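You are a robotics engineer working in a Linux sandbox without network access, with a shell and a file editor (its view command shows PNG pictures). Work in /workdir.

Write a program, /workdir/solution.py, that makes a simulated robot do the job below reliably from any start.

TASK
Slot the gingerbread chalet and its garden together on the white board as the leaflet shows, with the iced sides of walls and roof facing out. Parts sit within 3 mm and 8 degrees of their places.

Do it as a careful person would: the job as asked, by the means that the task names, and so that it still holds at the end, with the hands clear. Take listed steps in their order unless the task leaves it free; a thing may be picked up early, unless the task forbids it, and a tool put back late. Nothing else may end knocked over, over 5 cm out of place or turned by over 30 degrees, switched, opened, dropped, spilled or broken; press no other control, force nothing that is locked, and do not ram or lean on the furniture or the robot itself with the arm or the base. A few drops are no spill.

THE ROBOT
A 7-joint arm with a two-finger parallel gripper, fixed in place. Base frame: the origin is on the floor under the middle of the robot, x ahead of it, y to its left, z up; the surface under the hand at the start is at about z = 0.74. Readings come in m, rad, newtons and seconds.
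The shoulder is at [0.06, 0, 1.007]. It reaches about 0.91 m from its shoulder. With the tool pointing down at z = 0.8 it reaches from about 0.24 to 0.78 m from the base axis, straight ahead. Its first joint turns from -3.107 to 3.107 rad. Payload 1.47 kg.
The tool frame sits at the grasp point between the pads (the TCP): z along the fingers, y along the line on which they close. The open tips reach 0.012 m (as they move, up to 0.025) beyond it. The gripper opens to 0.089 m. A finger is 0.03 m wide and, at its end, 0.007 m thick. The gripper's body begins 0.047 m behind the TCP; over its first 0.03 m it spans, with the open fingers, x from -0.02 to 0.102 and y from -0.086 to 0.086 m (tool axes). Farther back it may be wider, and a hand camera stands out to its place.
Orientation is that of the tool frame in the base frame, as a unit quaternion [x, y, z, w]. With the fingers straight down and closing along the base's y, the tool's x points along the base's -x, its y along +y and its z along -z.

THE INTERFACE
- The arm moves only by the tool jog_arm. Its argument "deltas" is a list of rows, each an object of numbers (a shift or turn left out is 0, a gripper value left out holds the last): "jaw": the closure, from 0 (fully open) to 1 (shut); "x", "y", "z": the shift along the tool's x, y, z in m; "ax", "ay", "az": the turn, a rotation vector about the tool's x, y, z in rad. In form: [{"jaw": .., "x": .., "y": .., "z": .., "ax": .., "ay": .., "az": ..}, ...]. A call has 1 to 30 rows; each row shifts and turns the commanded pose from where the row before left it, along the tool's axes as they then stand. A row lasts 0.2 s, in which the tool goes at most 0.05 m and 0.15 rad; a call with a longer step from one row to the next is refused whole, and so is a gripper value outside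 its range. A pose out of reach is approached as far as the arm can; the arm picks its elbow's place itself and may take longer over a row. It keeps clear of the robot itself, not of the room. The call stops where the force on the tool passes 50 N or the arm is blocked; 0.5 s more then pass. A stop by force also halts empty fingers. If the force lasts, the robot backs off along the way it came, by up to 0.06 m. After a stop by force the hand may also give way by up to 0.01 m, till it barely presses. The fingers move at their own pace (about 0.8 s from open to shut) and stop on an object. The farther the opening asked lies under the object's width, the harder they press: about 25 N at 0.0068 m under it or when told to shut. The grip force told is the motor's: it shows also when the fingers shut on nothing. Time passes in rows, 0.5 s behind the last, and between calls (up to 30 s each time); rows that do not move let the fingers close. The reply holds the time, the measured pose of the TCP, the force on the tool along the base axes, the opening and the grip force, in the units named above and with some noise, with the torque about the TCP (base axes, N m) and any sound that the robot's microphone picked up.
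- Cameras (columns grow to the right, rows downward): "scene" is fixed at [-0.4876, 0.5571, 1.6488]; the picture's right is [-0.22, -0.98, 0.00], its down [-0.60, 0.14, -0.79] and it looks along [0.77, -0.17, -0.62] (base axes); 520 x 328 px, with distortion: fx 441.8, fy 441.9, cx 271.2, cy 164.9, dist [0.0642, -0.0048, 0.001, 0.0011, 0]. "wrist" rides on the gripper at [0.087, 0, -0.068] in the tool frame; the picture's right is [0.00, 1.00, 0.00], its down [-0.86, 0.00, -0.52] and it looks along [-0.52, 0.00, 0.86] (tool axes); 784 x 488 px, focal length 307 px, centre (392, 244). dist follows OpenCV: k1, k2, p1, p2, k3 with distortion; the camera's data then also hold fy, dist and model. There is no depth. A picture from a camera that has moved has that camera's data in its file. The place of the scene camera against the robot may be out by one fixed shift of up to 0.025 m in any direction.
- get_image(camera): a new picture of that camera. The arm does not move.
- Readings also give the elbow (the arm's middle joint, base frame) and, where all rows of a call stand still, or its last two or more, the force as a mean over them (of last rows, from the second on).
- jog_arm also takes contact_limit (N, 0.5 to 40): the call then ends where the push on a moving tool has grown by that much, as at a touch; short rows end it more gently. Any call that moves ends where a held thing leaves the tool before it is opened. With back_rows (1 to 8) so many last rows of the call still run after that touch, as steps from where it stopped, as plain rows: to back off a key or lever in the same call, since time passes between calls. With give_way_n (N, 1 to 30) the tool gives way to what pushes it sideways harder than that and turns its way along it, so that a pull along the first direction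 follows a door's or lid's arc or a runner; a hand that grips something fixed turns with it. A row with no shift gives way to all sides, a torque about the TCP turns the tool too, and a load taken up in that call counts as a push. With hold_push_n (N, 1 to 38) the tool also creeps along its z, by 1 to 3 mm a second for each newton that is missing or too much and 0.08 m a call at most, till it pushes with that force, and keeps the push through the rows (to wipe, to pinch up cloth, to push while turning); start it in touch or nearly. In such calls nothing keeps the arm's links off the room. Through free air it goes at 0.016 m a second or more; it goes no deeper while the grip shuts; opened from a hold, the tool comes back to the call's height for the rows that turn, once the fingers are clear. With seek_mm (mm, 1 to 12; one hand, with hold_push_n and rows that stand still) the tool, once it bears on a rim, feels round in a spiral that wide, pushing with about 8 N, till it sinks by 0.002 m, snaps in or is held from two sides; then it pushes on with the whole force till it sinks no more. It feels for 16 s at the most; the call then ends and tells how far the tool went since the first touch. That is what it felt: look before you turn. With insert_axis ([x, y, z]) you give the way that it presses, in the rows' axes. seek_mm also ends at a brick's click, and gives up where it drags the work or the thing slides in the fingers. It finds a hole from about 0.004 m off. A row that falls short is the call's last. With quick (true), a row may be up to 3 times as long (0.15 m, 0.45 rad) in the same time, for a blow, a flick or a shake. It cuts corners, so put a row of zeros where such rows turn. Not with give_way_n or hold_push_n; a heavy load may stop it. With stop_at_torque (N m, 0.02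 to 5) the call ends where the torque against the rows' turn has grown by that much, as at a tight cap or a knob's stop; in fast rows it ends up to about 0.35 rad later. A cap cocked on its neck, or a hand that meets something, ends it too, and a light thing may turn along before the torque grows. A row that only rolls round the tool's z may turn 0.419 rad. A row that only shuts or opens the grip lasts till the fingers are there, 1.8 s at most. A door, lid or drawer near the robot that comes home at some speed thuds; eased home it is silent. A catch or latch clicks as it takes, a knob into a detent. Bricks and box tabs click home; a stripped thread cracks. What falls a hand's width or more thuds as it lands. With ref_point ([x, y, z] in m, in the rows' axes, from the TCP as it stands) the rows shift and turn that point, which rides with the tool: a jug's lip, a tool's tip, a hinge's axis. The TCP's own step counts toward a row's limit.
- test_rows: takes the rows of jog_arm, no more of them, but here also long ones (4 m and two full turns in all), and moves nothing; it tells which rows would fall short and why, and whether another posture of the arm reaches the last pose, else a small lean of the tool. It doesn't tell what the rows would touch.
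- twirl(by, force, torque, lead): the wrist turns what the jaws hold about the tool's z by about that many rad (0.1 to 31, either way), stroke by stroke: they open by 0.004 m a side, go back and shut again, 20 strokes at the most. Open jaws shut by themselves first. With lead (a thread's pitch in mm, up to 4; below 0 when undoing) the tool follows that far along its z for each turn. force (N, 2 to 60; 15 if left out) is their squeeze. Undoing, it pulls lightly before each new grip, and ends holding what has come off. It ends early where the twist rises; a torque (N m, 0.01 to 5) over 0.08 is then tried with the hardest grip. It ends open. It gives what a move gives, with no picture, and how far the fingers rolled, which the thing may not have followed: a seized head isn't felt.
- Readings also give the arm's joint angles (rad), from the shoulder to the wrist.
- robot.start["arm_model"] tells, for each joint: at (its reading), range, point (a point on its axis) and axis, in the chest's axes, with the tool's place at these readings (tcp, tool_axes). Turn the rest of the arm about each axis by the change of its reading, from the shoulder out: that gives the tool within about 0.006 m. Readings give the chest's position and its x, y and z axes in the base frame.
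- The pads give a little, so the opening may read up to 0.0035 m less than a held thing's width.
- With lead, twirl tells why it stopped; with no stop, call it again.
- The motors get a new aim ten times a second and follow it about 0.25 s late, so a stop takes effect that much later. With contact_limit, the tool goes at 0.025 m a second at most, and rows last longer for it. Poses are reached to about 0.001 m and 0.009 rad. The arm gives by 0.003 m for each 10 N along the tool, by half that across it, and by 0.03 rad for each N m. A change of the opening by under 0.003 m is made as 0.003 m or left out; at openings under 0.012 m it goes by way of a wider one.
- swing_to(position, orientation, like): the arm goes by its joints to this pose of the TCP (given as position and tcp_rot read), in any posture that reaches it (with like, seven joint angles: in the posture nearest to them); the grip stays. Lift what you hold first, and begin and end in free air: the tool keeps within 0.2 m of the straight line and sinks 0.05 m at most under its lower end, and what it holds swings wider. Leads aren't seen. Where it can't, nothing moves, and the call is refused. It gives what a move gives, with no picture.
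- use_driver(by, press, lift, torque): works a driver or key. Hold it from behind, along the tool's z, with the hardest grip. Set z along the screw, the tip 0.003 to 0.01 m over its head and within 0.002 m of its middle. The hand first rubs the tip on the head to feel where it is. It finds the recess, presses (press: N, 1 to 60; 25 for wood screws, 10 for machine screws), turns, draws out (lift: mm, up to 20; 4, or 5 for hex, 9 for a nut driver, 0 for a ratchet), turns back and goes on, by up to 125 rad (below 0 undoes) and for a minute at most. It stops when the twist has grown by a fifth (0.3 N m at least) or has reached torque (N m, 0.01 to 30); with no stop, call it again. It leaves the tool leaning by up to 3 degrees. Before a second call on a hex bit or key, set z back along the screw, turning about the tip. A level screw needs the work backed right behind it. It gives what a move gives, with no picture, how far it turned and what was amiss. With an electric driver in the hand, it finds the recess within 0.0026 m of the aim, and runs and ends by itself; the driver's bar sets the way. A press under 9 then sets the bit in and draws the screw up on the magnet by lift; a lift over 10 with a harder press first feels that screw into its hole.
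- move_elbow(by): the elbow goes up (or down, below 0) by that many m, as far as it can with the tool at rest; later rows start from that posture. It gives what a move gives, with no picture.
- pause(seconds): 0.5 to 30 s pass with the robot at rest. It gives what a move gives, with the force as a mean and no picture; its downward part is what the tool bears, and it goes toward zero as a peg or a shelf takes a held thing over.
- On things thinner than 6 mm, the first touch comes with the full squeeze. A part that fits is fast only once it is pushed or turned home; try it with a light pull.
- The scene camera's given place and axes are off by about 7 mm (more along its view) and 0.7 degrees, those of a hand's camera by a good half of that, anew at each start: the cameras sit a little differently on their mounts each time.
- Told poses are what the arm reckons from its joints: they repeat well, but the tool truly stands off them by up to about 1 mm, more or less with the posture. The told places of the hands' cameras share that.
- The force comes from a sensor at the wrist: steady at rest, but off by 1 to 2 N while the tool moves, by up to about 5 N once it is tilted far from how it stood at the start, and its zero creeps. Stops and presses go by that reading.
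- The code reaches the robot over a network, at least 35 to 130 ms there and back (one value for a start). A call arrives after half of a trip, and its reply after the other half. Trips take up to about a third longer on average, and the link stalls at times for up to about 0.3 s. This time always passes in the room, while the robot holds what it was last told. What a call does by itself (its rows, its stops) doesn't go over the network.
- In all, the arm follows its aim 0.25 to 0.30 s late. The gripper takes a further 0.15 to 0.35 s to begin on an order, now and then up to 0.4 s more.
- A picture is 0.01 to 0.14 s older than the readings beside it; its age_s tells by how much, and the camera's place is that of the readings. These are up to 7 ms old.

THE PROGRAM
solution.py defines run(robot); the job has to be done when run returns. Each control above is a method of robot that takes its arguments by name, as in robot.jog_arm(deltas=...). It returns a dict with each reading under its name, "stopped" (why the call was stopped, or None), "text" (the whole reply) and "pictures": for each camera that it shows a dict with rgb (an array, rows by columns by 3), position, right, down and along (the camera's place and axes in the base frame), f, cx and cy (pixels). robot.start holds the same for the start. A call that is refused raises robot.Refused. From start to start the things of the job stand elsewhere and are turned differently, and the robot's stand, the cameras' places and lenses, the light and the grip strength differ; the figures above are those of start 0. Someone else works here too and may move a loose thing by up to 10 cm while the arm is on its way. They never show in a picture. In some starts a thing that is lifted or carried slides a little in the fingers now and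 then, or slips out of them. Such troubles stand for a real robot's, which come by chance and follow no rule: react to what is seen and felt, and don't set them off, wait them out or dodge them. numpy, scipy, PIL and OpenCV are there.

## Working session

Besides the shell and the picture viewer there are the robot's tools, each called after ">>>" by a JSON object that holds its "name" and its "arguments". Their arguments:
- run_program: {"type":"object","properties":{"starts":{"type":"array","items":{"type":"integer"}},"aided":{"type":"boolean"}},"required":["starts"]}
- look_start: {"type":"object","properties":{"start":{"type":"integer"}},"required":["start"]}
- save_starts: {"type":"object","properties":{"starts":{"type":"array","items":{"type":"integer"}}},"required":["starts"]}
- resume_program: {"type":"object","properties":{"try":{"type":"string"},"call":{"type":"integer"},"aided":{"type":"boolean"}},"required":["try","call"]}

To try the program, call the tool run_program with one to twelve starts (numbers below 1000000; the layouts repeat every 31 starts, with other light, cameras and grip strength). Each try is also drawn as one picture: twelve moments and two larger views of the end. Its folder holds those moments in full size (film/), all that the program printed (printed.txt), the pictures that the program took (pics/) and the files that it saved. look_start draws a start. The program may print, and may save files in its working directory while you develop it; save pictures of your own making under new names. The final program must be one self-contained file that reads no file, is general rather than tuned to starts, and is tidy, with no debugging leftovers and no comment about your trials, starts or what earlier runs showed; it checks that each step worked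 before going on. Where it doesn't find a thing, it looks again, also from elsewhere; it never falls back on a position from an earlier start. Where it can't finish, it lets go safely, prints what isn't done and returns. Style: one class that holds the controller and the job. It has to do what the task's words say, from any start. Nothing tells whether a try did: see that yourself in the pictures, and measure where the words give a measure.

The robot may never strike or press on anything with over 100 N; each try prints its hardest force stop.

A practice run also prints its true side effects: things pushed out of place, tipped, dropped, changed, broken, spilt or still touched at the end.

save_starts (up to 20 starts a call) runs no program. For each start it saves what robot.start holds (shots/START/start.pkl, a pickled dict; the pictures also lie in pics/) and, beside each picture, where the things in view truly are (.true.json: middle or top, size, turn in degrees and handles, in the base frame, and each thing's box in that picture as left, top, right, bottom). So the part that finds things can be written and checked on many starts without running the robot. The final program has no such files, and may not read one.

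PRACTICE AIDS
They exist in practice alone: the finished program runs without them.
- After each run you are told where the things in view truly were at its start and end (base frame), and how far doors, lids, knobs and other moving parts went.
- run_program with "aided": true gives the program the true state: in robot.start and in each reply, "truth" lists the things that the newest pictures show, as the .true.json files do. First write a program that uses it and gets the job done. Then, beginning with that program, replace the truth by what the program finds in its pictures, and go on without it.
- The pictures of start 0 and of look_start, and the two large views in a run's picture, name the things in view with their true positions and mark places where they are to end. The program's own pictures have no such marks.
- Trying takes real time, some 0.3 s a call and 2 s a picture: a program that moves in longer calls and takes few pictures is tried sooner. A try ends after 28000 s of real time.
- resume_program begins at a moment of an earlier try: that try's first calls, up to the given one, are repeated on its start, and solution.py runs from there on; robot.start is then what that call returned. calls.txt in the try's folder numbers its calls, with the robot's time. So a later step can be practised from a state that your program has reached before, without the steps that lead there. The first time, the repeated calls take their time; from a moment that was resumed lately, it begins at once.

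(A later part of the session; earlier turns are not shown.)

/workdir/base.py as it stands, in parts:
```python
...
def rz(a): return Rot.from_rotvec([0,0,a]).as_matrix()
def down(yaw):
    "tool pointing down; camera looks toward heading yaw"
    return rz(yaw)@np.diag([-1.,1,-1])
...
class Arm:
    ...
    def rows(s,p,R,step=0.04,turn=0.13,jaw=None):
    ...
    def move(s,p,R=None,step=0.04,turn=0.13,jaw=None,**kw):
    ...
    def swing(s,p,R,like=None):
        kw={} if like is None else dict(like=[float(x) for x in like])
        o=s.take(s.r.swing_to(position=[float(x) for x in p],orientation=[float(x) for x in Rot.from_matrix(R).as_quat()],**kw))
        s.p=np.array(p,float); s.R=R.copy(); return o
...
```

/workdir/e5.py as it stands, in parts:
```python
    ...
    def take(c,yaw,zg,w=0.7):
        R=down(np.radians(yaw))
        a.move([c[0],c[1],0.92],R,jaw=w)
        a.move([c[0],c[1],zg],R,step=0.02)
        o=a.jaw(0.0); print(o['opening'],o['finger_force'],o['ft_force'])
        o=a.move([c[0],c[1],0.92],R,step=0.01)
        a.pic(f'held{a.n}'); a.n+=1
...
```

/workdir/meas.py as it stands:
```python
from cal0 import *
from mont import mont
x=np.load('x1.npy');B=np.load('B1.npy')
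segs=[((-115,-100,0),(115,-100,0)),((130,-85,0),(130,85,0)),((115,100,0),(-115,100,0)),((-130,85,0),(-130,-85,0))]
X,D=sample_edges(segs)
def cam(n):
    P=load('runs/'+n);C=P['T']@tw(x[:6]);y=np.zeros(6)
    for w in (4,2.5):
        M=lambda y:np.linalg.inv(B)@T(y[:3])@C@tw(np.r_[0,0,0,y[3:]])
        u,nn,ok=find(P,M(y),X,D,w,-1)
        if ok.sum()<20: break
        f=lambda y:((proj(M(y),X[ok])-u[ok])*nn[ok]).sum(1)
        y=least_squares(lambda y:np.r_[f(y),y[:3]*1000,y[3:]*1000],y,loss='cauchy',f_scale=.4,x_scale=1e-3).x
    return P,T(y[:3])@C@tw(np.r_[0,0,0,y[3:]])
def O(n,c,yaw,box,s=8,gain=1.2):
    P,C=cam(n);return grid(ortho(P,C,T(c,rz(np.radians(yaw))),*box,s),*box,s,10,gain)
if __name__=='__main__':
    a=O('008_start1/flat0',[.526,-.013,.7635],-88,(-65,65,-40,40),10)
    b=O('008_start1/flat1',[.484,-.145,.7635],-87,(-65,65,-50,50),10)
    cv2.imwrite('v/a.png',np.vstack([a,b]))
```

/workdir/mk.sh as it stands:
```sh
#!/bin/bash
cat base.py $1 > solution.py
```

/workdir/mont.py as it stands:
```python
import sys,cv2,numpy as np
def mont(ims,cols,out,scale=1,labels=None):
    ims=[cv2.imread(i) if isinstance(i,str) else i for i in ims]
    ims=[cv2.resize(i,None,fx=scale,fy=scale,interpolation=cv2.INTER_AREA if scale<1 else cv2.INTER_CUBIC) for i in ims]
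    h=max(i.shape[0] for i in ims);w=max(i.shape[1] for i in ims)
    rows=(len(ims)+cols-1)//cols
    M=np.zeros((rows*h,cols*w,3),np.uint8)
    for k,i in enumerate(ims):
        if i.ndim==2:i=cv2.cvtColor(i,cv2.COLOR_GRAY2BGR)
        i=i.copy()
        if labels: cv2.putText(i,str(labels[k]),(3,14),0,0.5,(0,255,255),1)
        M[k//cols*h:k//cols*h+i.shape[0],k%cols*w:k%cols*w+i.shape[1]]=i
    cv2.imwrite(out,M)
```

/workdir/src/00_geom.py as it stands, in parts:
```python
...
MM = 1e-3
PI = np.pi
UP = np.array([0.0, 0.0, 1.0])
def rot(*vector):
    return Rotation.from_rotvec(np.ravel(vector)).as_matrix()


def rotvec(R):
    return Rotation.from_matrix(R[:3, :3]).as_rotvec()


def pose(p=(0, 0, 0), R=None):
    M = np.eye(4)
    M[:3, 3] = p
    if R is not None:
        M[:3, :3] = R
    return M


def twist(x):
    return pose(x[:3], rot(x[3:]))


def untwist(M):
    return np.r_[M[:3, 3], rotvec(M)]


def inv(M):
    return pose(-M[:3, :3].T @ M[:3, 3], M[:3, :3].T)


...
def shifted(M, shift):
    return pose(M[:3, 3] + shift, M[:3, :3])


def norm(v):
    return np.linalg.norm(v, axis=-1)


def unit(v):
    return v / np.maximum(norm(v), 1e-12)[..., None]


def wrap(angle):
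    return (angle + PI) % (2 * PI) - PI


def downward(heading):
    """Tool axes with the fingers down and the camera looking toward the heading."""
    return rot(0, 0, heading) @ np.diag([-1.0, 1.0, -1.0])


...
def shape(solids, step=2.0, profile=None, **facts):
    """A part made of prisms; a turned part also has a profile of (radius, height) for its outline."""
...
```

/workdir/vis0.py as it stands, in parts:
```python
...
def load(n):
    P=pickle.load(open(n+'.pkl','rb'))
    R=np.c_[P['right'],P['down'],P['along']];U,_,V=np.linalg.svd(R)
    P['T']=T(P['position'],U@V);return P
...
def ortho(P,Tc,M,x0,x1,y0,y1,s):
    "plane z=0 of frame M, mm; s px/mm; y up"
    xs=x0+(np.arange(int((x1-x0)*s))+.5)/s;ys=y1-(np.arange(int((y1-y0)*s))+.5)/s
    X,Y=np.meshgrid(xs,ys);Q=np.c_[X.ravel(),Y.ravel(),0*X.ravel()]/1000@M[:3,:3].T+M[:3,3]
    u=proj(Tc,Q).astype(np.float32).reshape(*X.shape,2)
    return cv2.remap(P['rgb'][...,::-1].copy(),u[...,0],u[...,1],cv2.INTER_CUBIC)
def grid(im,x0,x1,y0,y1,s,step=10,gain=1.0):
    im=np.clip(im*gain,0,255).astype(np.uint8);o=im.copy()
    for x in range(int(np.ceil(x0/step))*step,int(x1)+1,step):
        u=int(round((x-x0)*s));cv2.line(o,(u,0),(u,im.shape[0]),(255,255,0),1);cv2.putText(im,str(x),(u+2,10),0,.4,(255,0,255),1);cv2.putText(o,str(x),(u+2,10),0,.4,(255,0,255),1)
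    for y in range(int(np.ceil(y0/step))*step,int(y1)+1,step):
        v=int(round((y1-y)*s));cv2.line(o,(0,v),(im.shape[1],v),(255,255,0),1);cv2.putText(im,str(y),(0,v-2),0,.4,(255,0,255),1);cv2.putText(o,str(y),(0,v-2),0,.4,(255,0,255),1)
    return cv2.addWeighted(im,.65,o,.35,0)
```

View /workdir/v/a.png

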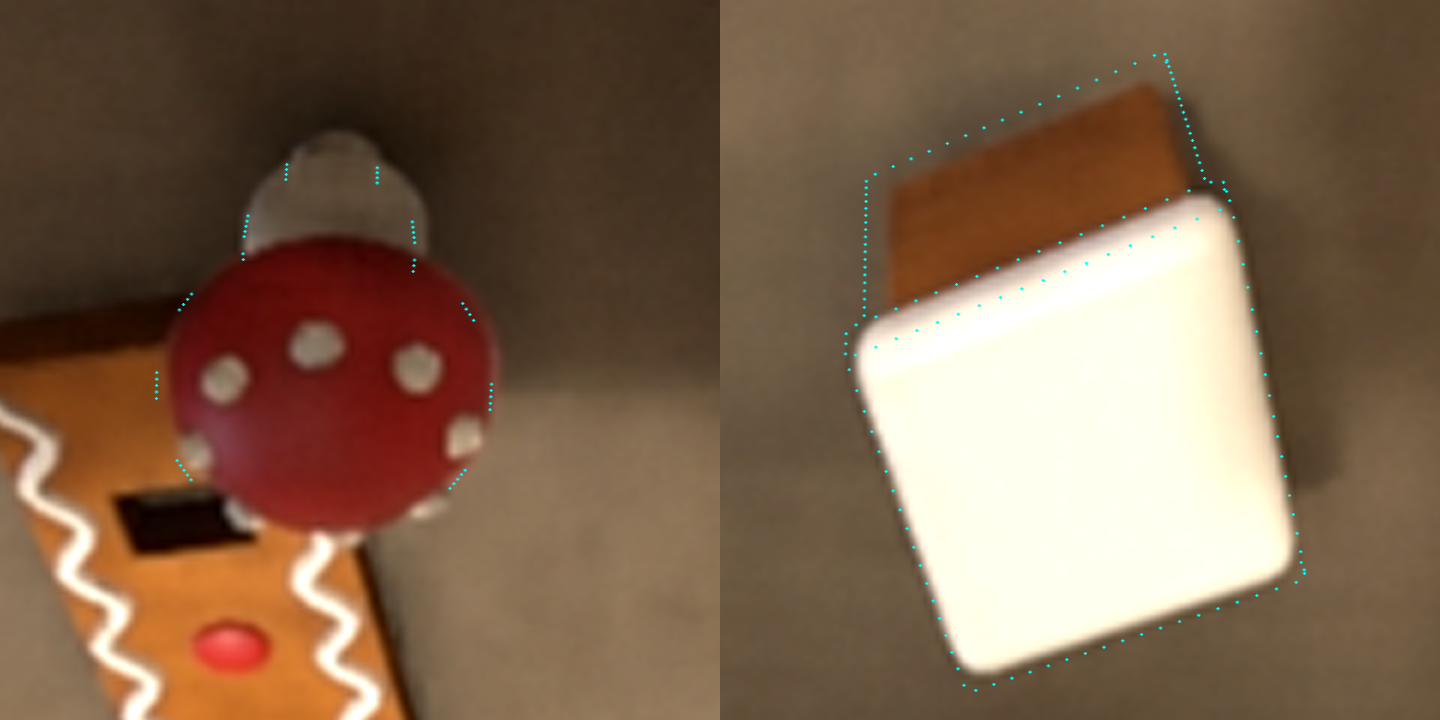

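```bash
cd /workdir; cat > e7.py <<'E'
def run(robot):
    np.set_printoptions(precision=1,suppress=True,linewidth=170)
    a=Arm(robot);rng=np.random.default_rng(0)
    L=open('log.txt','w')
    a.swing([0.45,-0.08,0.95],down(np.radians(180)),like=[0,0,0,1.5,0,1.5,0])
    f=lambda t:str((a.mp-t)*1000)
    for k in range(6):
        t=np.array([0.48,-0.08,0.88])+rng.uniform(-.08,.08,3)*[1,1,.2]
        a.move(t,down(np.radians(180+rng.uniform(-90,90)))); s='A '+f(t)
        for i in range(5):
            a.move(a.p+(t-a.mp)); s+=f(t)
        print(s,file=L)
        s='  down '
        for i in range(5):
            t=t-[0,0,.003]; a.move(a.p-[0,0,.003],step=.001,contact_limit=5); s+=f(t)
        print(s,file=L)
        s='  pause '
        for i in range(2): a.take(robot.pause(seconds=2)); s+=f(t)
        print(s,file=L)
        s='  bounce '
        for i in range(5):
            g=a.p+(t-a.mp)*0.7
            r1=a.rows(g+[0,0,.006],a.R,step=.003);a.p=g+[0,0,.006];r2=a.rows(g,a.R,step=.002);a.p=g
            a.take(robot.jog_arm(deltas=r1+r2)); s+=f(t)
        print(s,file=L)
    a.move([0.45,-0.08,0.95],down(np.radians(90)))
    for h in (45,20,0,-20,-40,0,90,180,270,330,360,380):
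        o=a.move([0.45,-0.0,0.95],down(np.radians(h))); print(h,np.array(o['joint angles']),np.array(o['elbow'])*100,o['t'],file=L)
E
./mk.sh e7.py
```

```text
(no output)
```

>>> {"name": "run_program", "arguments": {"starts": [1], "aided": true}}

```text
start 1: the program ran to its end; ended at 206 s after 122 calls; force stops 0; side effects: none; picture: runs/011_start1/film.png
truly, at the start (base frame, m): gingerbread board middle [0.45, -0.08, 0.748], turned -89.0 degrees; gingerbread side wall middle [0.325, 0.159, 0.783], turned -86.0 degrees; gingerbread gable middle [0.415, 0.165, 0.798], turned -86.0 degrees; gingerbread side wall middle [0.37, 0.162, 0.783], turned -86.0 degrees; gingerbread gable middle [0.46, 0.168, 0.798], turned -86.0 degrees; gingerbread roof plank middle [0.292, -0.408, 0.744], turned 167.0 degrees; gingerbread roof plank middle [0.363, -0.336, 0.744], turned -7.0 degrees; gingerbread roof plank middle [0.29, -0.249, 0.744], turned 11.0 degrees; gingerbread roof plank middle [0.437, -0.331, 0.744], turned -166.0 degrees; sugar ridge beam middle [0.567, -0.311, 0.746], turned -2.0 degrees; red-dotted fir half middle [0.613, 0.134, 0.789], turned -89.0 degrees; white-dotted fir half middle [0.614, 0.064, 0.784], turned -89.0 degrees; red-dotted fir half middle [0.615, -0.006, 0.789], turned -89.0 degrees; white-dotted fir half middle [0.616, -0.076, 0.784], turned -89.0 degrees; gingerbread chimney middle [0.545, 0.115, 0.759], turned 111.0 degrees; marzipan toadstool middle [0.297, -0.169, 0.759], turned -85.0 degrees
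truly, at the end (base frame, m): gingerbread board middle [0.45, -0.08, 0.748], turned -89.0 degrees; gingerbread side wall middle [0.325, 0.159, 0.783], turned -86.0 degrees; gingerbread gable middle [0.415, 0.165, 0.798], turned -86.0 degrees; gingerbread side wall middle [0.37, 0.162, 0.783], turned -86.0 degrees; gingerbread gable middle [0.46, 0.168, 0.798], turned -86.0 degrees; gingerbread roof plank middle [0.292, -0.408, 0.744], turned 167.0 degrees; gingerbread roof plank middle [0.363, -0.336, 0.744], turned -7.0 degrees; gingerbread roof plank middle [0.29, -0.249, 0.744], turned 11.0 degrees; gingerbread roof plank middle [0.437, -0.331, 0.744], turned -166.0 degrees; sugar ridge beam middle [0.567, -0.311, 0.746], turned -2.0 degrees; red-dotted fir half middle [0.613, 0.134, 0.789], turned -89.0 degrees; white-dotted fir half middle [0.614, 0.064, 0.784], turned -89.0 degrees; red-dotted fir half middle [0.615, -0.006, 0.789], turned -89.0 degrees; white-dotted fir half middle [0.616, -0.076, 0.784], turned -89.0 degrees; gingerbread chimney middle [0.545, 0.115, 0.759], turned 111.0 degrees; marzipan toadstool middle [0.297, -0.169, 0.759], turned -85.0 degrees
SHORT [-0. -0. -0.] 3, 0.8895]
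tcp_rot: [0.711, -0.703, 0.0, -0.001]
ft_force: [-0.2, 0.1, -0.1]
wrist_torque: [0.0, -0.03, 0.01]
opening: 0.0888
finger_force: 0.1
joint angles: [-0.134, -0.04, 0.108, 2.325, 0.007, 0.855, 1.531]
elbow: [0.101, -0.0001, 1.3019]
joints allow a turn about the tool's z of: [1.396, -4.538]
```

```bash
cd /workdir; cat runs/011*/log.txt
```

```text
A [-0.1  0.  -0.6][-0.1  0.3 -0.3][-0.   0.1  0.7][-0.1 -1.  -0.4][ 0.1  0.4 -0.4][0.4 0.4 0.9]
  down [0.2 0.5 0.5][0.4 0.3 0.7][0.1 0.4 0.2][ 0.1  0.3 -0.1][ 0.1  0.2 -0.4]
  pause [ 0.1  0.2 -0.3][ 0.2  0.2 -0.3]
  bounce [ 0.3  0.  -0.3][ 0.2  0.1 -0.4][ 0.2  0.  -0.1][-0.   0.  -0.2][-0.2  0.  -0. ]
A [-0.   0.1 -1.7][ 0.1  0.1 -0.4][ 0.1  0.1 -0.2][-0.   0.1 -0.3][-0.  -0.2  0.7][ 0.1 -0.  -0.3]
  down [-0.   0.2 -0.3][ 0.2 -0.  -0.8][ 0.1  0.1 -1.1][-0.  -0.  -1.2][-0.   0.3 -1.3]
  pause [-0.   0.3 -1.2][-0.   0.3 -1.2]
  bounce [ 0.1  0.3 -0.1][ 0.1  0.3 -0.4][-0.4 -0.6 -0.4][-0.1  0.1  0.8][-0.2 -0.  -0.4]
A [-0.3 -0.1 -3.6][-0.2  0.1 -0.6][-0.1  0.1  0.5][-0.2  0.2 -0.4][ 0.5 -0.2 -0.4][-0.2  0.2  0.9]
  down [-0.1 -0.   0.6][ 0.  -0.2  0.8][-0.1 -0.   0.8][0.1 0.2 1.5][ 0.  -0.   1.4]
  pause [ 0.  -0.   1.5][ 0.  -0.   1.5]
  bounce [0.  0.1 0.7][ 0.3 -0.2 -0. ][-0.2 -0.  -0.2][-0.4  0.1 -0.2][-0.1 -0.1 -0. ]
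A [-0.2 -0.1  1.1][-0.4  0.1 -0.1][-0.4  0.1 -0. ][ 0.5 -0.2  0.2][ 0.5 -0.2  0.2][-0.5  0.1  0.1]
  down [-0.2 -0.1 -0. ][-0.2  0.1 -0.3][-0.4  0.1 -0.8][-0.5  0.  -0.9][-0.4  0.  -1.1]
  pause [-0.3  0.  -0.9][-0.3  0.  -0.9]
  bounce [-0.1  0.  -0.7][ 0.1  0.1 -0.3][0.1 0.1 0.3][ 0.   0.2 -0.1][-0.4  0.7 -0.3]
A [-0.7  0.7 -0.4][0.6 0.4 0.6][ 0.2 -0.7 -0.6][0.2 0.5 0.5][-0.6 -0.  -0.4][0.2 0.6 0.6]
  down [ 0.5 -0.3  0.4][ 0.4  0.1 -0.2][ 0.4  0.3 -0.5][ 0.3  0.2 -0.5][ 0.4  0.2 -0.7]
  pause [ 0.4  0.2 -0.6][ 0.4  0.2 -0.6]
  bounce [-0.4  0.4 -0.5][-0.  -0.7  0.2][-0.1  0.4  0. ][-0.2  0.2 -0.3][0.6 0.1 0.6]
A [-0.8  1.5 -1. ][ 0.3 -0.7  0.3][0.6 0.4 0.2][-0.3  0.7 -0.7][ 0.2 -0.7  0.2][ 0.3 -0.6  0.2]
  down [-0.5 -0.1  0.5][-0.2 -0.1  0.3][-0.2  0.2 -0.1][-0.3  0.  -0.4][-0.2  0.  -0.5]
  pause [-0.1 -0.1 -0.4][-0.1 -0.1 -0.4]
  bounce [-0.1  0.  -0.2][ 0.1 -0.1 -0.1][0.1 0.  0. ][ 0.2  0.  -0.2][ 0.2  0.1 -0.8]
45 [-0.6 -0.3  0.6  2.3  0.2  1.   2.2] [  4.2   4.7 130. ] 184.1
20 [-0.7 -0.3  0.7  2.3  0.2  1.1  2.6] [  4.3   5.6 129.9] 185.5
0 [-0.7 -0.3  0.7  2.3  0.2  1.1  3. ] [  4.3   6.2 129.8] 186.7
-20 [-1.2 -0.6  1.1  2.3  0.5  1.2  3.1] [  5.6  14.2 126.9] 188.0
-40 [-1.6 -1.1  1.2  2.3  1.   1.5  3.1] [ 10.8  25.3 115.7] 189.2
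0 [-1.5 -1.   1.2  2.3  0.9  1.4  2.4] [  9.2  23.1 119.2] 191.0
90 [-1.3 -0.6  1.1  2.3  0.6  1.2  1.1] [  6.1  16.1 125.7] 194.2
180 [-1.  -0.4  0.9  2.3  0.3  1.1 -0.3] [  4.6   9.1 129. ] 197.5
270 [-0.7 -0.3  0.7  2.3  0.2  1.1 -1.7] [  4.3   5.6 129.9] 200.7
330 [-0.5 -0.3  0.5  2.4  0.1  1.  -2.7] [  4.1   3.8 130.2] 203.1
360 [ 0.3 -0.3 -0.3  2.4 -0.1  1.  -3.1] [  4.   -2.3 130.3] 204.7
380 [ 1.2 -0.5 -1.1  2.3 -0.5  1.2 -3.1] [  5.6 -13.6 127.2] 205.9
```

```bash
cd /workdir; python3 - <<'E'
from mont import *
mont([f'shots/{i}/pics/000_wrist.png' for i in (2,3,4,5,6,8,9,10,11,12,15,17,19,20,22,25)],4,'v/a.png',0.5,[2,3,4,5,6,8,9,10,11,12,15,17,19,20,22,25])
E
```

```text
(no output)
```

View /workdir/v/a.png

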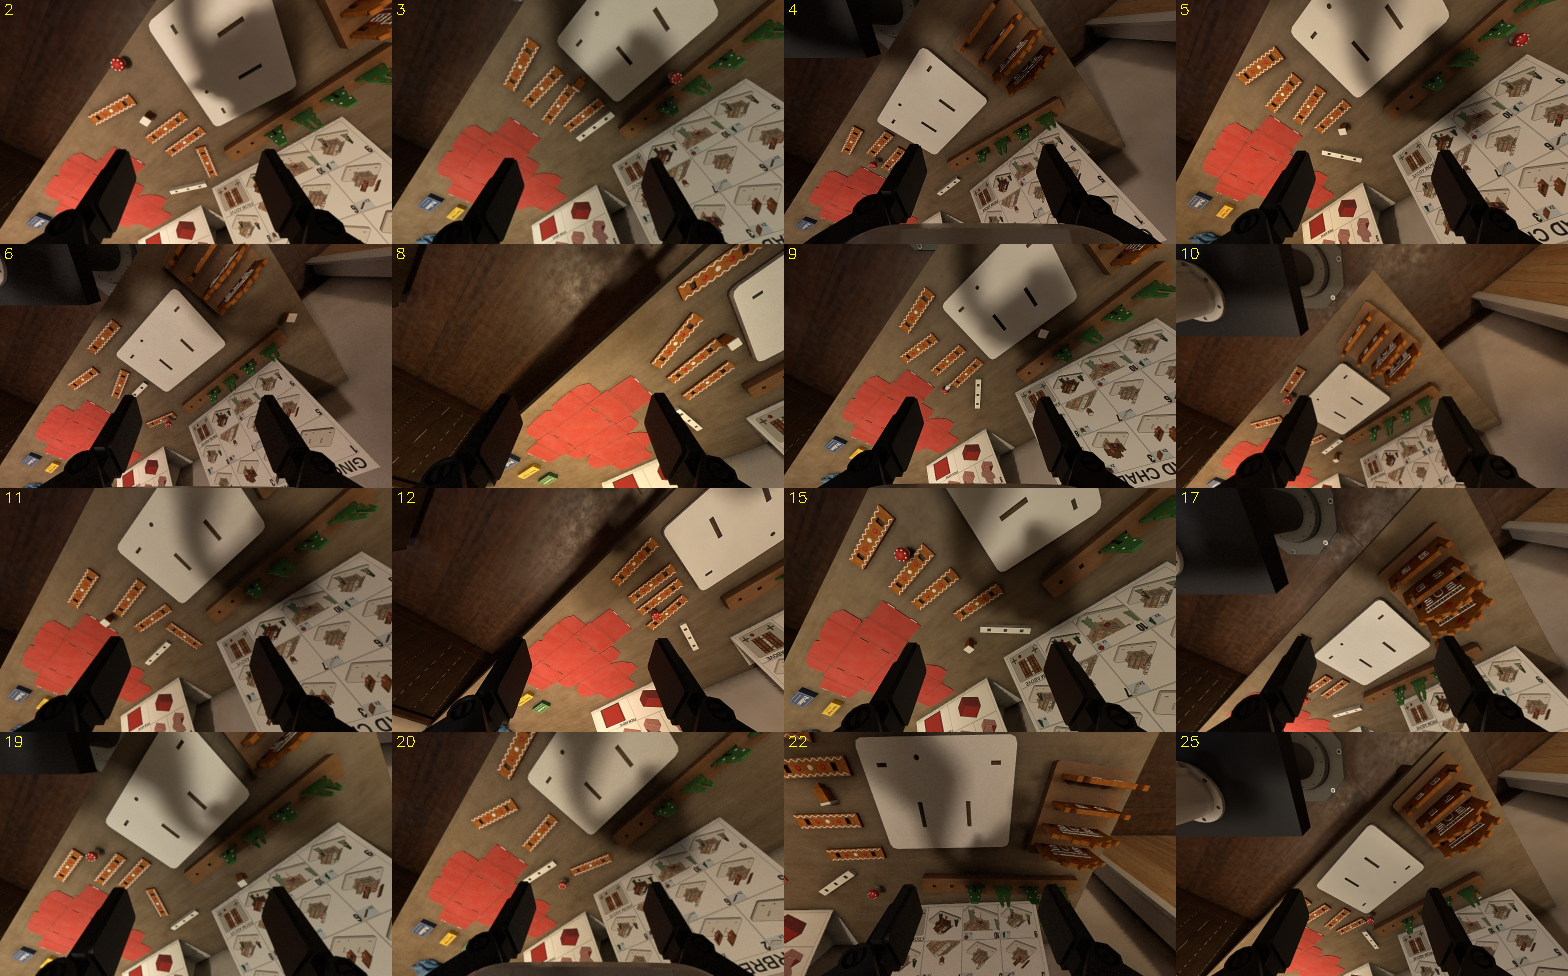

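```bash
cd /workdir; python3 - <<'E'
import json,pickle,numpy as np
from scipy.spatial.transform import Rotation as R
from collections import defaultdict
D=defaultdict(list);ms=[]
for s in range(31):
    d=json.load(open(f'shots/{s}/pics/000_scene.true.json'))['things']
    st=pickle.load(open(f'shots/{s}/start.pkl','rb'));w=st['pictures']['wrist'];Q=R.from_quat(st['tcp_rot']).as_matrix()
    ms.append(np.r_[Q.T@(w['position']-st['position']),Q.T@w['along'],Q.T@w['right']])
    b=d[0]['centre'];az0=np.arctan2(b[1],b[0]-.06)
    for t in d:
        c=t['centre'];D[t['name']].append((np.degrees(np.arctan2(c[1],c[0]-.06)-az0),np.hypot(c[1],c[0]-.06),s,t['yaw']-np.degrees(np.arctan2(c[1],c[0]-.06))))
for k,v in D.items():
    v=np.array(v);print(k,v.min(0)[:2].round(2),v.max(0)[:2].round(2),[(int(a[2]),round(a[1],2),int(a[3])%180) for a in v if a[1]>.68 or a[1]<.24])
ms=np.array(ms);print(ms.min(0).round(3),ms.max(0).round(3))
E
cat > src/10_motion.py <<'E'


SHOULDER = np.array([0.06, 0.0, 1.007])
FULL = 0.089
TABLE_GUESS = 0.74
ICING_LAYOUT = None


def tip_length(opening):
    """How far the fingertips reach beyond the TCP."""
    return np.interp(opening, [0, 0.008, 0.018, 0.031, 0.045, 0.06, 0.075, FULL],
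                     [0.0248, 0.0254, 0.0256, 0.0252, 0.0238, 0.0214, 0.0177, 0.0127])


def azimuth(p):
    return np.arctan2(p[1] - SHOULDER[1], p[0] - SHOULDER[0])


def polar(az, radius, z):
    return np.array([SHOULDER[0] + radius * np.cos(az), SHOULDER[1] + radius * np.sin(az), z])


def lean_and_heading(R):
    """Splits tool axes into a lean (rotation vector) and the heading of the upright tool."""
    axis = np.cross(-UP, R[:3, 2])
    lean = unit(axis) * np.arctan2(norm(axis), -R[2, 2])
    x = rot(-lean) @ R[:3, 0]
    return lean, np.arctan2(-x[1], -x[0])


def winding(M):
    """The heading counted from the outward direction; the last joint is centred at pi."""
    return (lean_and_heading(M)[1] - azimuth(M[:3, 3])) % (2 * PI)


def stretch(M):
    """Distance from the shoulder to the wrist at this tool pose; the arm is straight at 0.65."""
    flange = M[:3, 3] - 0.247 * M[:3, 2] - SHOULDER
    along = flange @ M[:3, 2]
    return np.hypot(along, norm(flange - along * M[:3, 2]) - 0.076)


class Trouble(Exception):
    """A step did not work out."""


class ChaletBuilder:
    def __init__(self, robot):
        self.robot = robot
        self.note(robot.start)
        self.aim = self.tool.copy()
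        self.asked = self.opening
        self.mount = inv(self.tool) @ self.told_camera(robot.start["pictures"]["wrist"])
        self.mount_error = np.eye(4)
        self.table = TABLE_GUESS
        self.white = np.ones(3)
        self.things = []
        self.held = None

    # ------------------------------------------------------------------ moving

    def note(self, reply):
        self.reply = reply
        self.tool = pose(reply["position"], Rotation.from_quat(reply["tcp_rot"]).as_matrix())
        self.opening, self.squeeze = reply["opening"], reply["finger_force"]
        self.force = np.array(reply.get("mean force", reply["ft_force"]))
        self.joints = np.array(reply["joint angles"])

    def rows(self, path, step, turn):
        """Rows that lead from the commanded pose through the poses of the path, and where each ends."""
        rows, ends, at = [], [], self.aim
        for goal in path:
            shift, spin = goal[:3, 3] - at[:3, 3], rotvec(inv(at) @ goal)
            count = max(1, int(np.ceil(max(norm(shift) / step, norm(spin) / turn) - 1e-6)))
            for _ in range(count):
                rows.append(dict(zip(("x", "y", "z", "ax", "ay", "az"),
                                     map(float, np.r_[shift @ at[:3, :3], spin] / count))))
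                at = pose(at[:3, 3] + shift / count, at[:3, :3] @ rot(spin / count))
                ends.append(at)
        return rows, ends

    def move(self, *path, step=0.04, turn=0.14, limit=None, settle=0, jaw=None):
        """Follows the path; False if a touch, a lost part or the arm's reach ended it early."""
        rows, ends = self.rows(path, step, turn)
        rows, ends = rows + [{}] * settle, ends + ends[-1:] * settle
        if jaw is not None:
            rows[0] = dict(rows[0], jaw=float(np.clip(1 - jaw / FULL, 0, 1)))
            self.asked = jaw
        options = {} if limit is None else dict(contact_limit=float(limit))
        for first in range(0, len(rows), 30):
            self.note(self.robot.jog_arm(deltas=rows[first:first + 30], **options))
            self.aim = ends[first:first + 30][-1]
            if self.reply["stopped"] or "out of reach" in self.reply["text"]:
                self.log('EARLY', self.reply["stopped"], [l for l in self.reply["text"].split('\n') if 'reach' in l])  #DEV
                self.aim = self.tool.copy()
                return False
        return True

    def set_jaw(self, opening):
        self.asked = opening
        self.note(self.robot.jog_arm(deltas=[dict(jaw=float(np.clip(1 - opening / FULL, 0, 1)))]))

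    def rest(self):
        self.note(self.robot.pause(seconds=0.5))

    def trim(self, goal, tolerance=0.35 * MM, rounds=6):
        """Corrects the command until the measured pose is on the goal, across the tool above all."""
        for _ in range(rounds):
            error = untwist(inv(self.tool) @ goal)
            if norm(error[:2]) < tolerance and abs(error[2]) < 3 * tolerance and norm(error[3:]) < 0.007:
                return
            error[:3] *= 0.75 if norm(error[:3]) < 2 * MM else 1.0
            error[3:] *= np.abs(error[3:]) > 0.003
            if not self.move(self.aim @ twist(error), step=0.01):
                return

    def route(self, goal, height):
        """Up, round the robot at the given height and down; the last joint never passes its stop."""
        start = self.aim
        (lean0, _), (lean1, _) = lean_and_heading(start), lean_and_heading(goal)
        turn0, turn1 = winding(start), winding(goal)
        if abs(self.joints[6]) > PI / 2:
            turn0 = PI - self.joints[6] + wrap(turn0 - PI + self.joints[6])
        if min(turn1, 2 * PI - turn1) < 0.25:
            turn1 = wrap(turn1) + 2 * PI * (turn0 > PI)
        a, b = ([azimuth(M[:3, 3]), norm((M[:3, 3] - SHOULDER)[:2]), max(M[2, 3], height), turn, *lean]
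                for M, turn, lean in ((start, turn0, lean0), (goal, turn1, lean1)))
        a, b = np.array(a), np.array(b)
        d = b - a
        count = int(np.ceil(max(np.hypot(d[0] * max(a[1], b[1]), norm(d[1:3])) / 0.039,
                                (abs(d[0] + d[3]) + norm(d[4:])) / 0.135, 1)))
        path = [pose(polar(*s[:3]), rot(s[4:]) @ downward(s[0] + s[3]))
                for s in a + np.linspace(0, 1, count + 1)[:, None] * d]
        return path + [goal]

    def take_posture(self):
        """Brings the arm to its plain posture, elbow up, with the camera on the far side."""
        here = self.tool[:3, 3]
        self.move(shifted(self.aim, UP * max(0.0, self.table + 0.33 - here[2])))
        az = azimuth(here)
        goal = pose(polar(az, 0.42, self.table + 0.33), downward(az + PI))
        self.note(self.robot.swing_to(position=goal[:3, 3].tolist(),
                                      orientation=Rotation.from_matrix(goal[:3, :3]).as_quat().tolist(),
                                      like=[float(az), 0.0, 0.0, 1.8, 0.0, 1.4, 0.0]))
        self.aim = goal

    def viewpoint(self, point, distance, turn, tilt):
        """The tool pose from which the camera looks at the point; tilt 0 keeps the tool upright."""
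        R = downward(azimuth(point) + turn) @ rot(0, tilt, 0)
        return pose(point - distance * R @ self.mount[:3, 2] - R @ self.mount[:3, 3], R)

    @staticmethod
    def told_camera(picture):
        u, _, v = np.linalg.svd(np.c_[picture["right"], picture["down"], picture["along"]])
        return pose(picture["position"], u @ v)

    def log(self, *a):  #DEV
        with open('log.txt', 'a') as f:  #DEV
            print(self.reply['t'], *[np.round(x, 2) if isinstance(x, (np.ndarray, float)) else x for x in a], file=f)  #DEV
E
cat > e8.py <<'E'

def run(robot):
    import pickle
    b=ChaletBuilder(robot)
    B=np.array(robot.start['truth'][0]['centre'])+[0,0,.008]
    out=dict(truth=robot.start['truth'],mount=b.mount,pics=[])
    def pic():
        P=robot.get_image(camera='wrist')['pictures']['wrist'];out['pics'].append(dict(P,tool=b.tool,opening=b.opening));b.log(b.joints,b.tool[:3,3])
    b.take_posture()
    az=azimuth(B)
    V=[b.viewpoint(B,.30,PI,0.2),b.viewpoint(B,.24,1.5*PI,0.0),
       b.viewpoint(polar(az-.45,.52,.74),.40,1.5*PI,0.35),b.viewpoint(polar(az-.9,.48,.74),.40,1.5*PI,0.35),
       b.viewpoint(B,.24,.5*PI,0.45),b.viewpoint(polar(az+.05,.55,.74),.40,.5*PI,0.35),b.viewpoint(polar(az+.55,.52,.74),.40,.5*PI,0.35)]
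    for M in V:
        b.move(*b.route(M,0.9),settle=2);pic()
    pickle.dump(out,open('survey.pkl','wb'))
E
cat src/00_geom.py src/10_motion.py e8.py > solution.py
```

```text
gingerbread board [0.   0.34] [0.   0.55] []
gingerbread side wall [24.84  0.31] [48.78  0.57] []
gingerbread gable [18.75  0.39] [41.63  0.65] []
gingerbread roof plank [-58.4    0.23] [-10.1    0.78] [(0, np.float64(0.71), 27), (2, np.float64(0.72), 89), (7, np.float64(0.72), 121), (16, np.float64(0.75), 43), (18, np.float64(0.69), 13), (24, np.float64(0.72), 28), (26, np.float64(0.71), 154), (28, np.float64(0.23), 31), (29, np.float64(0.23), 176), (30, np.float64(0.78), 35)]
sugar ridge beam [-35.02   0.48] [-14.85   0.81] [(0, np.float64(0.74), 19), (2, np.float64(0.81), 6), (7, np.float64(0.76), 112), (8, np.float64(0.74), 119), (9, np.float64(0.69), 64), (11, np.float64(0.69), 31), (12, np.float64(0.68), 105), (16, np.float64(0.69), 26), (17, np.float64(0.7), 0), (19, np.float64(0.69), 11), (21, np.float64(0.75), 14), (23, np.float64(0.77), 55), (30, np.float64(0.74), 43)]
red-dotted fir half [-1.93  0.51] [33.28  0.74] [(0, np.float64(0.7), 69), (2, np.float64(0.69), 79), (3, np.float64(0.71), 73), (4, np.float64(0.71), 58), (6, np.float64(0.72), 65), (7, np.float64(0.71), 73), (9, np.float64(0.73), 72), (9, np.float64(0.69), 83), (13, np.float64(0.69), 70), (15, np.float64(0.7), 62), (16, np.float64(0.7), 77), (16, np.float64(0.68), 88), (17, np.float64(0.74), 63), (17, np.float64(0.69), 74), (19, np.float64(0.69), 55), (23, np.float64(0.73), 75), (23, np.float64(0.71), 86), (24, np.float64(0.74), 67), (24, np.float64(0.7), 77), (25, np.float64(0.72), 63), (30, np.float64(0.73), 75), (30, np.float64(0.7), 86)]
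white-dotted fir half [-7.73  0.51] [25.67  0.72] [(0, np.float64(0.68), 75), (3, np.float64(0.69), 79), (6, np.float64(0.7), 70), (7, np.float64(0.69), 79), (9, np.float64(0.71), 78), (9, np.float64(0.69), 89), (16, np.float64(0.69), 83), (16, np.float64(0.68), 94), (17, np.float64(0.71), 68), (23, np.float64(0.72), 80), (23, np.float64(0.7), 92), (24, np.float64(0.71), 72), (24, np.float64(0.68), 83), (25, np.float64(0.7), 69), (30, np.float64(0.71), 80), (30, np.float64(0.7), 91)]
gingerbread chimney [-45.2   0.2] [27.32  0.79] [(6, np.float64(0.74), 6), (10, np.float64(0.69), 179), (12, np.float64(0.71), 21), (14, np.float64(0.2), 34), (16, np.float64(0.75), 1), (23, np.float64(0.79), 1), (25, np.float64(0.78), 156)]
marzipan toadstool [-39.03   0.24] [19.5   0.81] [(5, np.float64(0.71), 128), (8, np.float64(0.81), 37), (14, np.float64(0.24), 100), (23, np.float64(0.69), 22), (24, np.float64(0.74), 68)]
[ 0.085 -0.001 -0.068 -0.52  -0.002  0.854 -0.002  1.    -0.003] [ 0.088 -0.    -0.064 -0.516  0.002  0.856  0.001  1.     0.001]
```

>>> {"name": "run_program", "arguments": {"starts": [8,14], "aided": true}}

```text
start 8: the program ran to its end; ended at 31 s after 16 calls; force stops 0; side effects: none; picture: runs/012_start8/film.png
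truly, at the start (base frame, m): gingerbread board middle [0.394, 0.366, 0.748], turned -48.0 degrees; gingerbread side wall middle [0.144, 0.444, 0.783], turned -44.0 degrees; gingerbread gable middle [0.206, 0.509, 0.798], turned -44.0 degrees; gingerbread side wall middle [0.175, 0.477, 0.783], turned -44.0 degrees; gingerbread gable middle [0.237, 0.542, 0.798], turned -44.0 degrees; gingerbread roof plank middle [0.373, 0.169, 0.744], turned -141.0 degrees; gingerbread roof plank middle [0.51, 0.138, 0.744], turned -116.0 degrees; gingerbread roof plank middle [0.56, 0.194, 0.744], turned 53.0 degrees; gingerbread roof plank middle [0.616, 0.25, 0.744], turned 55.0 degrees; sugar ridge beam middle [0.756, 0.249, 0.746], turned 139.0 degrees; red-dotted fir half middle [0.389, 0.595, 0.789], turned -42.0 degrees; white-dotted fir half middle [0.44, 0.548, 0.784], turned -42.0 degrees; red-dotted fir half middle [0.492, 0.501, 0.789], turned -42.0 degrees; white-dotted fir half middle [0.544, 0.454, 0.784], turned -42.0 degrees; gingerbread chimney middle [0.5, 0.238, 0.759], turned -41.0 degrees; marzipan toadstool middle [0.845, 0.208, 0.75], turned -129.0 degrees
truly, at the end (base frame, m): gingerbread board middle [0.394, 0.366, 0.748], turned -48.0 degrees; gingerbread side wall middle [0.144, 0.444, 0.783], turned -44.0 degrees; gingerbread gable middle [0.206, 0.509, 0.798], turned -44.0 degrees; gingerbread side wall middle [0.175, 0.477, 0.783], turned -44.0 degrees; gingerbread gable middle [0.237, 0.542, 0.798], turned -44.0 degrees; gingerbread roof plank middle [0.373, 0.169, 0.744], turned -141.0 degrees; gingerbread roof plank middle [0.51, 0.138, 0.744], turned -116.0 degrees; red-dotted fir half middle [0.389, 0.595, 0.789], turned -42.0 degrees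; white-dotted fir half middle [0.44, 0.548, 0.784], turned -42.0 degrees; wall holder middle [0.191, 0.493, 0.751], turned -44.0 degrees; fir holder middle [0.496, 0.498, 0.751], turned -42.0 degrees

start 14: the program ran to its end; ended at 29 s after 16 calls; force stops 0; side effects: none; picture: runs/012_start14/film.png
truly, at the start (base frame, m): gingerbread board middle [0.443, 0.076, 0.748], turned -89.0 degrees; gingerbread side wall middle [0.386, 0.325, 0.783], turned -86.0 degrees; gingerbread gable middle [0.475, 0.331, 0.798], turned -86.0 degrees; gingerbread side wall middle [0.431, 0.328, 0.783], turned -86.0 degrees; gingerbread gable middle [0.52, 0.334, 0.798], turned -86.0 degrees; gingerbread roof plank middle [0.304, -0.139, 0.744], turned 2.0 degrees; gingerbread roof plank middle [0.426, -0.139, 0.744], turned 3.0 degrees; gingerbread roof plank middle [0.577, -0.273, 0.744], turned -25.0 degrees; gingerbread roof plank middle [0.492, -0.15, 0.744], turned -1.0 degrees; sugar ridge beam middle [0.667, -0.123, 0.746], turned 1.0 degrees; red-dotted fir half middle [0.609, 0.324, 0.789], turned -82.0 degrees; white-dotted fir half middle [0.619, 0.255, 0.784], turned -82.0 degrees; red-dotted fir half middle [0.628, 0.186, 0.789], turned -82.0 degrees; white-dotted fir half middle [0.638, 0.116, 0.784], turned -82.0 degrees; gingerbread chimney middle [0.261, 0.022, 0.759], turned -140.0 degrees; marzipan toadstool middle [0.293, -0.042, 0.759], turned 90.0 degrees
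truly, at the end (base frame, m): gingerbread board middle [0.443, 0.076, 0.748], turned -89.0 degrees; gingerbread side wall middle [0.386, 0.325, 0.783], turned -86.0 degrees; gingerbread gable middle [0.475, 0.331, 0.798], turned -86.0 degrees; gingerbread side wall middle [0.431, 0.328, 0.783], turned -86.0 degrees; gingerbread gable middle [0.52, 0.334, 0.798], turned -86.0 degrees; gingerbread roof plank middle [0.304, -0.139, 0.744], turned 2.0 degrees; gingerbread roof plank middle [0.426, -0.139, 0.744], turned 3.0 degrees; gingerbread roof plank middle [0.577, -0.273, 0.744], turned -25.0 degrees; gingerbread roof plank middle [0.492, -0.15, 0.744], turned -1.0 degrees; sugar ridge beam middle [0.667, -0.123, 0.746], turned 1.0 degrees; red-dotted fir half middle [0.609, 0.324, 0.789], turned -82.0 degrees; white-dotted fir half middle [0.619, 0.255, 0.784], turned -82.0 degrees; red-dotted fir half middle [0.628, 0.186, 0.789], turned -82.0 degrees; white-dotted fir half middle [0.638, 0.116, 0.784], turned -82.0 degrees; gingerbread chimney middle [0.261, 0.022, 0.759], turned -140.0 degrees; marzipan toadstool middle [0.293, -0.042, 0.759], turned 90.0 degrees
```

```bash
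cd /workdir; cat runs/012*/log.txt; python3 - <<'E'
from mont import *
import pickle
ims=[]
for s in (8,14):
    d=pickle.load(open(f'runs/012_start{s}/survey.pkl','rb'));ims+=[p['rgb'][...,::-1] for p in d['pics']]+[np.zeros((10,10,3),np.uint8)]
mont(ims,4,'v/a.png',0.5)
E
```

```text
6.7 [ 0.41 -0.3  -0.2   2.44 -0.08  0.8   0.06] [0.47 0.08 0.96]
11.1 [ 0.62 -0.16 -0.33  2.43 -0.07  0.87 -1.42] [0.44 0.11 0.89]
14.4 [ 0.24  0.2  -0.69  1.66  0.47  1.41 -1.86] [ 0.57 -0.11  1.04]
17.3 [ 0.02  0.04 -0.87  1.83  0.38  1.36 -1.81] [ 0.44 -0.3   1.04]
23.2 [ 0.18 -0.08  0.3   2.36 -0.48  1.03  2.13] [0.44 0.1  0.9 ]
25.9 [ 0.15  0.27  0.25  1.53 -0.42  1.41  1.79] [0.6  0.12 1.04]
29.0 [ 0.44  0.18  0.47  1.66 -0.43  1.4   1.83] [0.45 0.34 1.04]
8.8 [ 0.35  0.06  0.48  2.07 -0.03  0.81  0.02] [0.41 0.39 0.96]
13.3 [ 0.33  0.2   0.6   2.05 -0.14  0.92 -1.4 ] [0.37 0.39 0.89]
16.5 [-0.07  0.17  0.37  1.67  0.3   1.35 -1.74] [0.54 0.21 1.04]
19.5 [-0.32  0.03  0.13  1.83  0.35  1.35 -1.78] [ 0.54 -0.02  1.04]
25.6 [ 0.39  0.32  0.74  1.96 -0.7   1.19  2.21] [0.37 0.38 0.9 ]
28.0 [ 0.4   0.34  0.74  1.51 -0.57  1.48  1.89] [0.42 0.41 1.04]
31.2 [ 0.66  0.26  0.96  1.66 -0.55  1.45  1.91] [0.17 0.51 1.04]
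```

View /workdir/v/a.png

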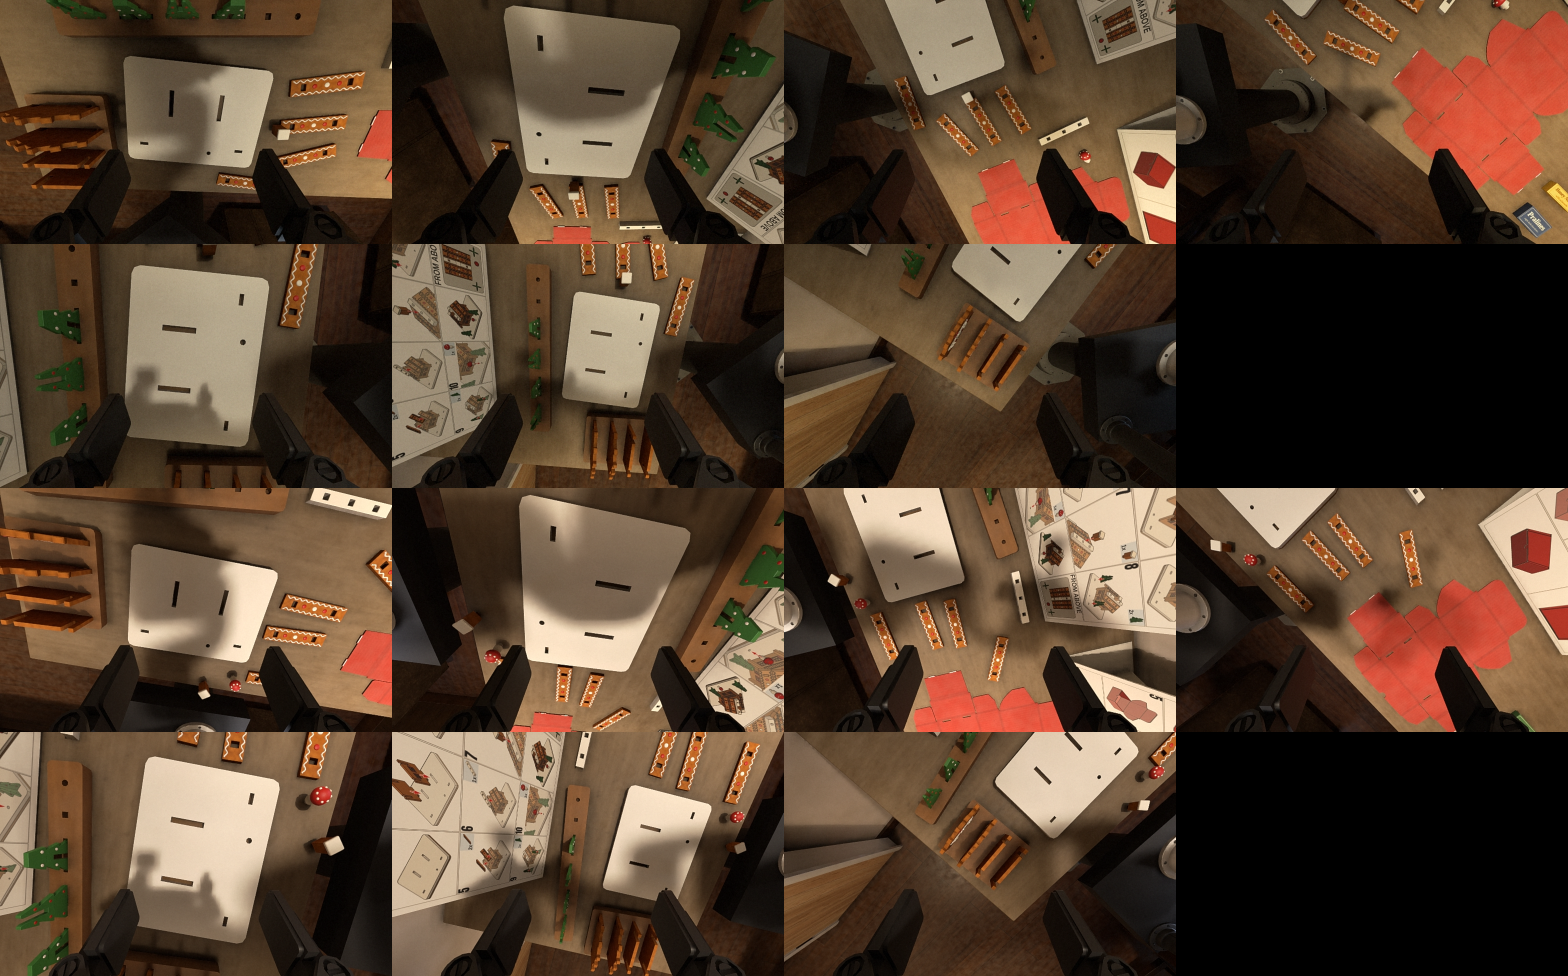

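```bash
cd /workdir
cat > m4.py <<'E'
from meas import *
P,C=cam('008_start1/flat3');a=grid(ortho(P,C,T([.392,.163,.762],rz(np.radians(-86))),-90,90,-110,110,4),-90,90,-110,110,4,10,1.3)
o=[]
for n in ('009_start1/cal0','009_start1/cal7'):
    P,C=cam(n);o.append(grid(ortho(P,C,T([.615,-.011,.762],rz(np.radians(-89))),-200,200,-40,40,2.2),-200,200,-40,40,2.2,20,1.5))
P,C=cam('009_start1/flat2');o.append(grid(ortho(P,C,T([.615,-.011,.762],rz(np.radians(-89))),30,200,-40,40,5),30,200,-40,40,5,10,1.5))
M=np.zeros((880,1600,3),np.uint8);M[:,:720]=a;y=0
for i in o: M[y:y+i.shape[0],720:720+i.shape[1]]=i;y+=i.shape[0]
cv2.imwrite('v/a.png',M)
import pickle
ims=[]
for s,k in ((8,2),(14,0),(8,5)):
    im=pickle.load(open(f'runs/012_start{s}/survey.pkl','rb'))['pics'][k]['rgb'].astype(np.float32)
    L=np.log(cv2.GaussianBlur(im,(0,0),1)+5)
    ims+=[np.clip(x,0,255).astype(np.uint8) for x in ((L[...,0]-L[...,1]+.6)*150,(L[...,1]-L[...,2])*170)]
mont(ims,2,'v/b.png',0.8)
E
python3 m4.py
```

```text
(no output)
```

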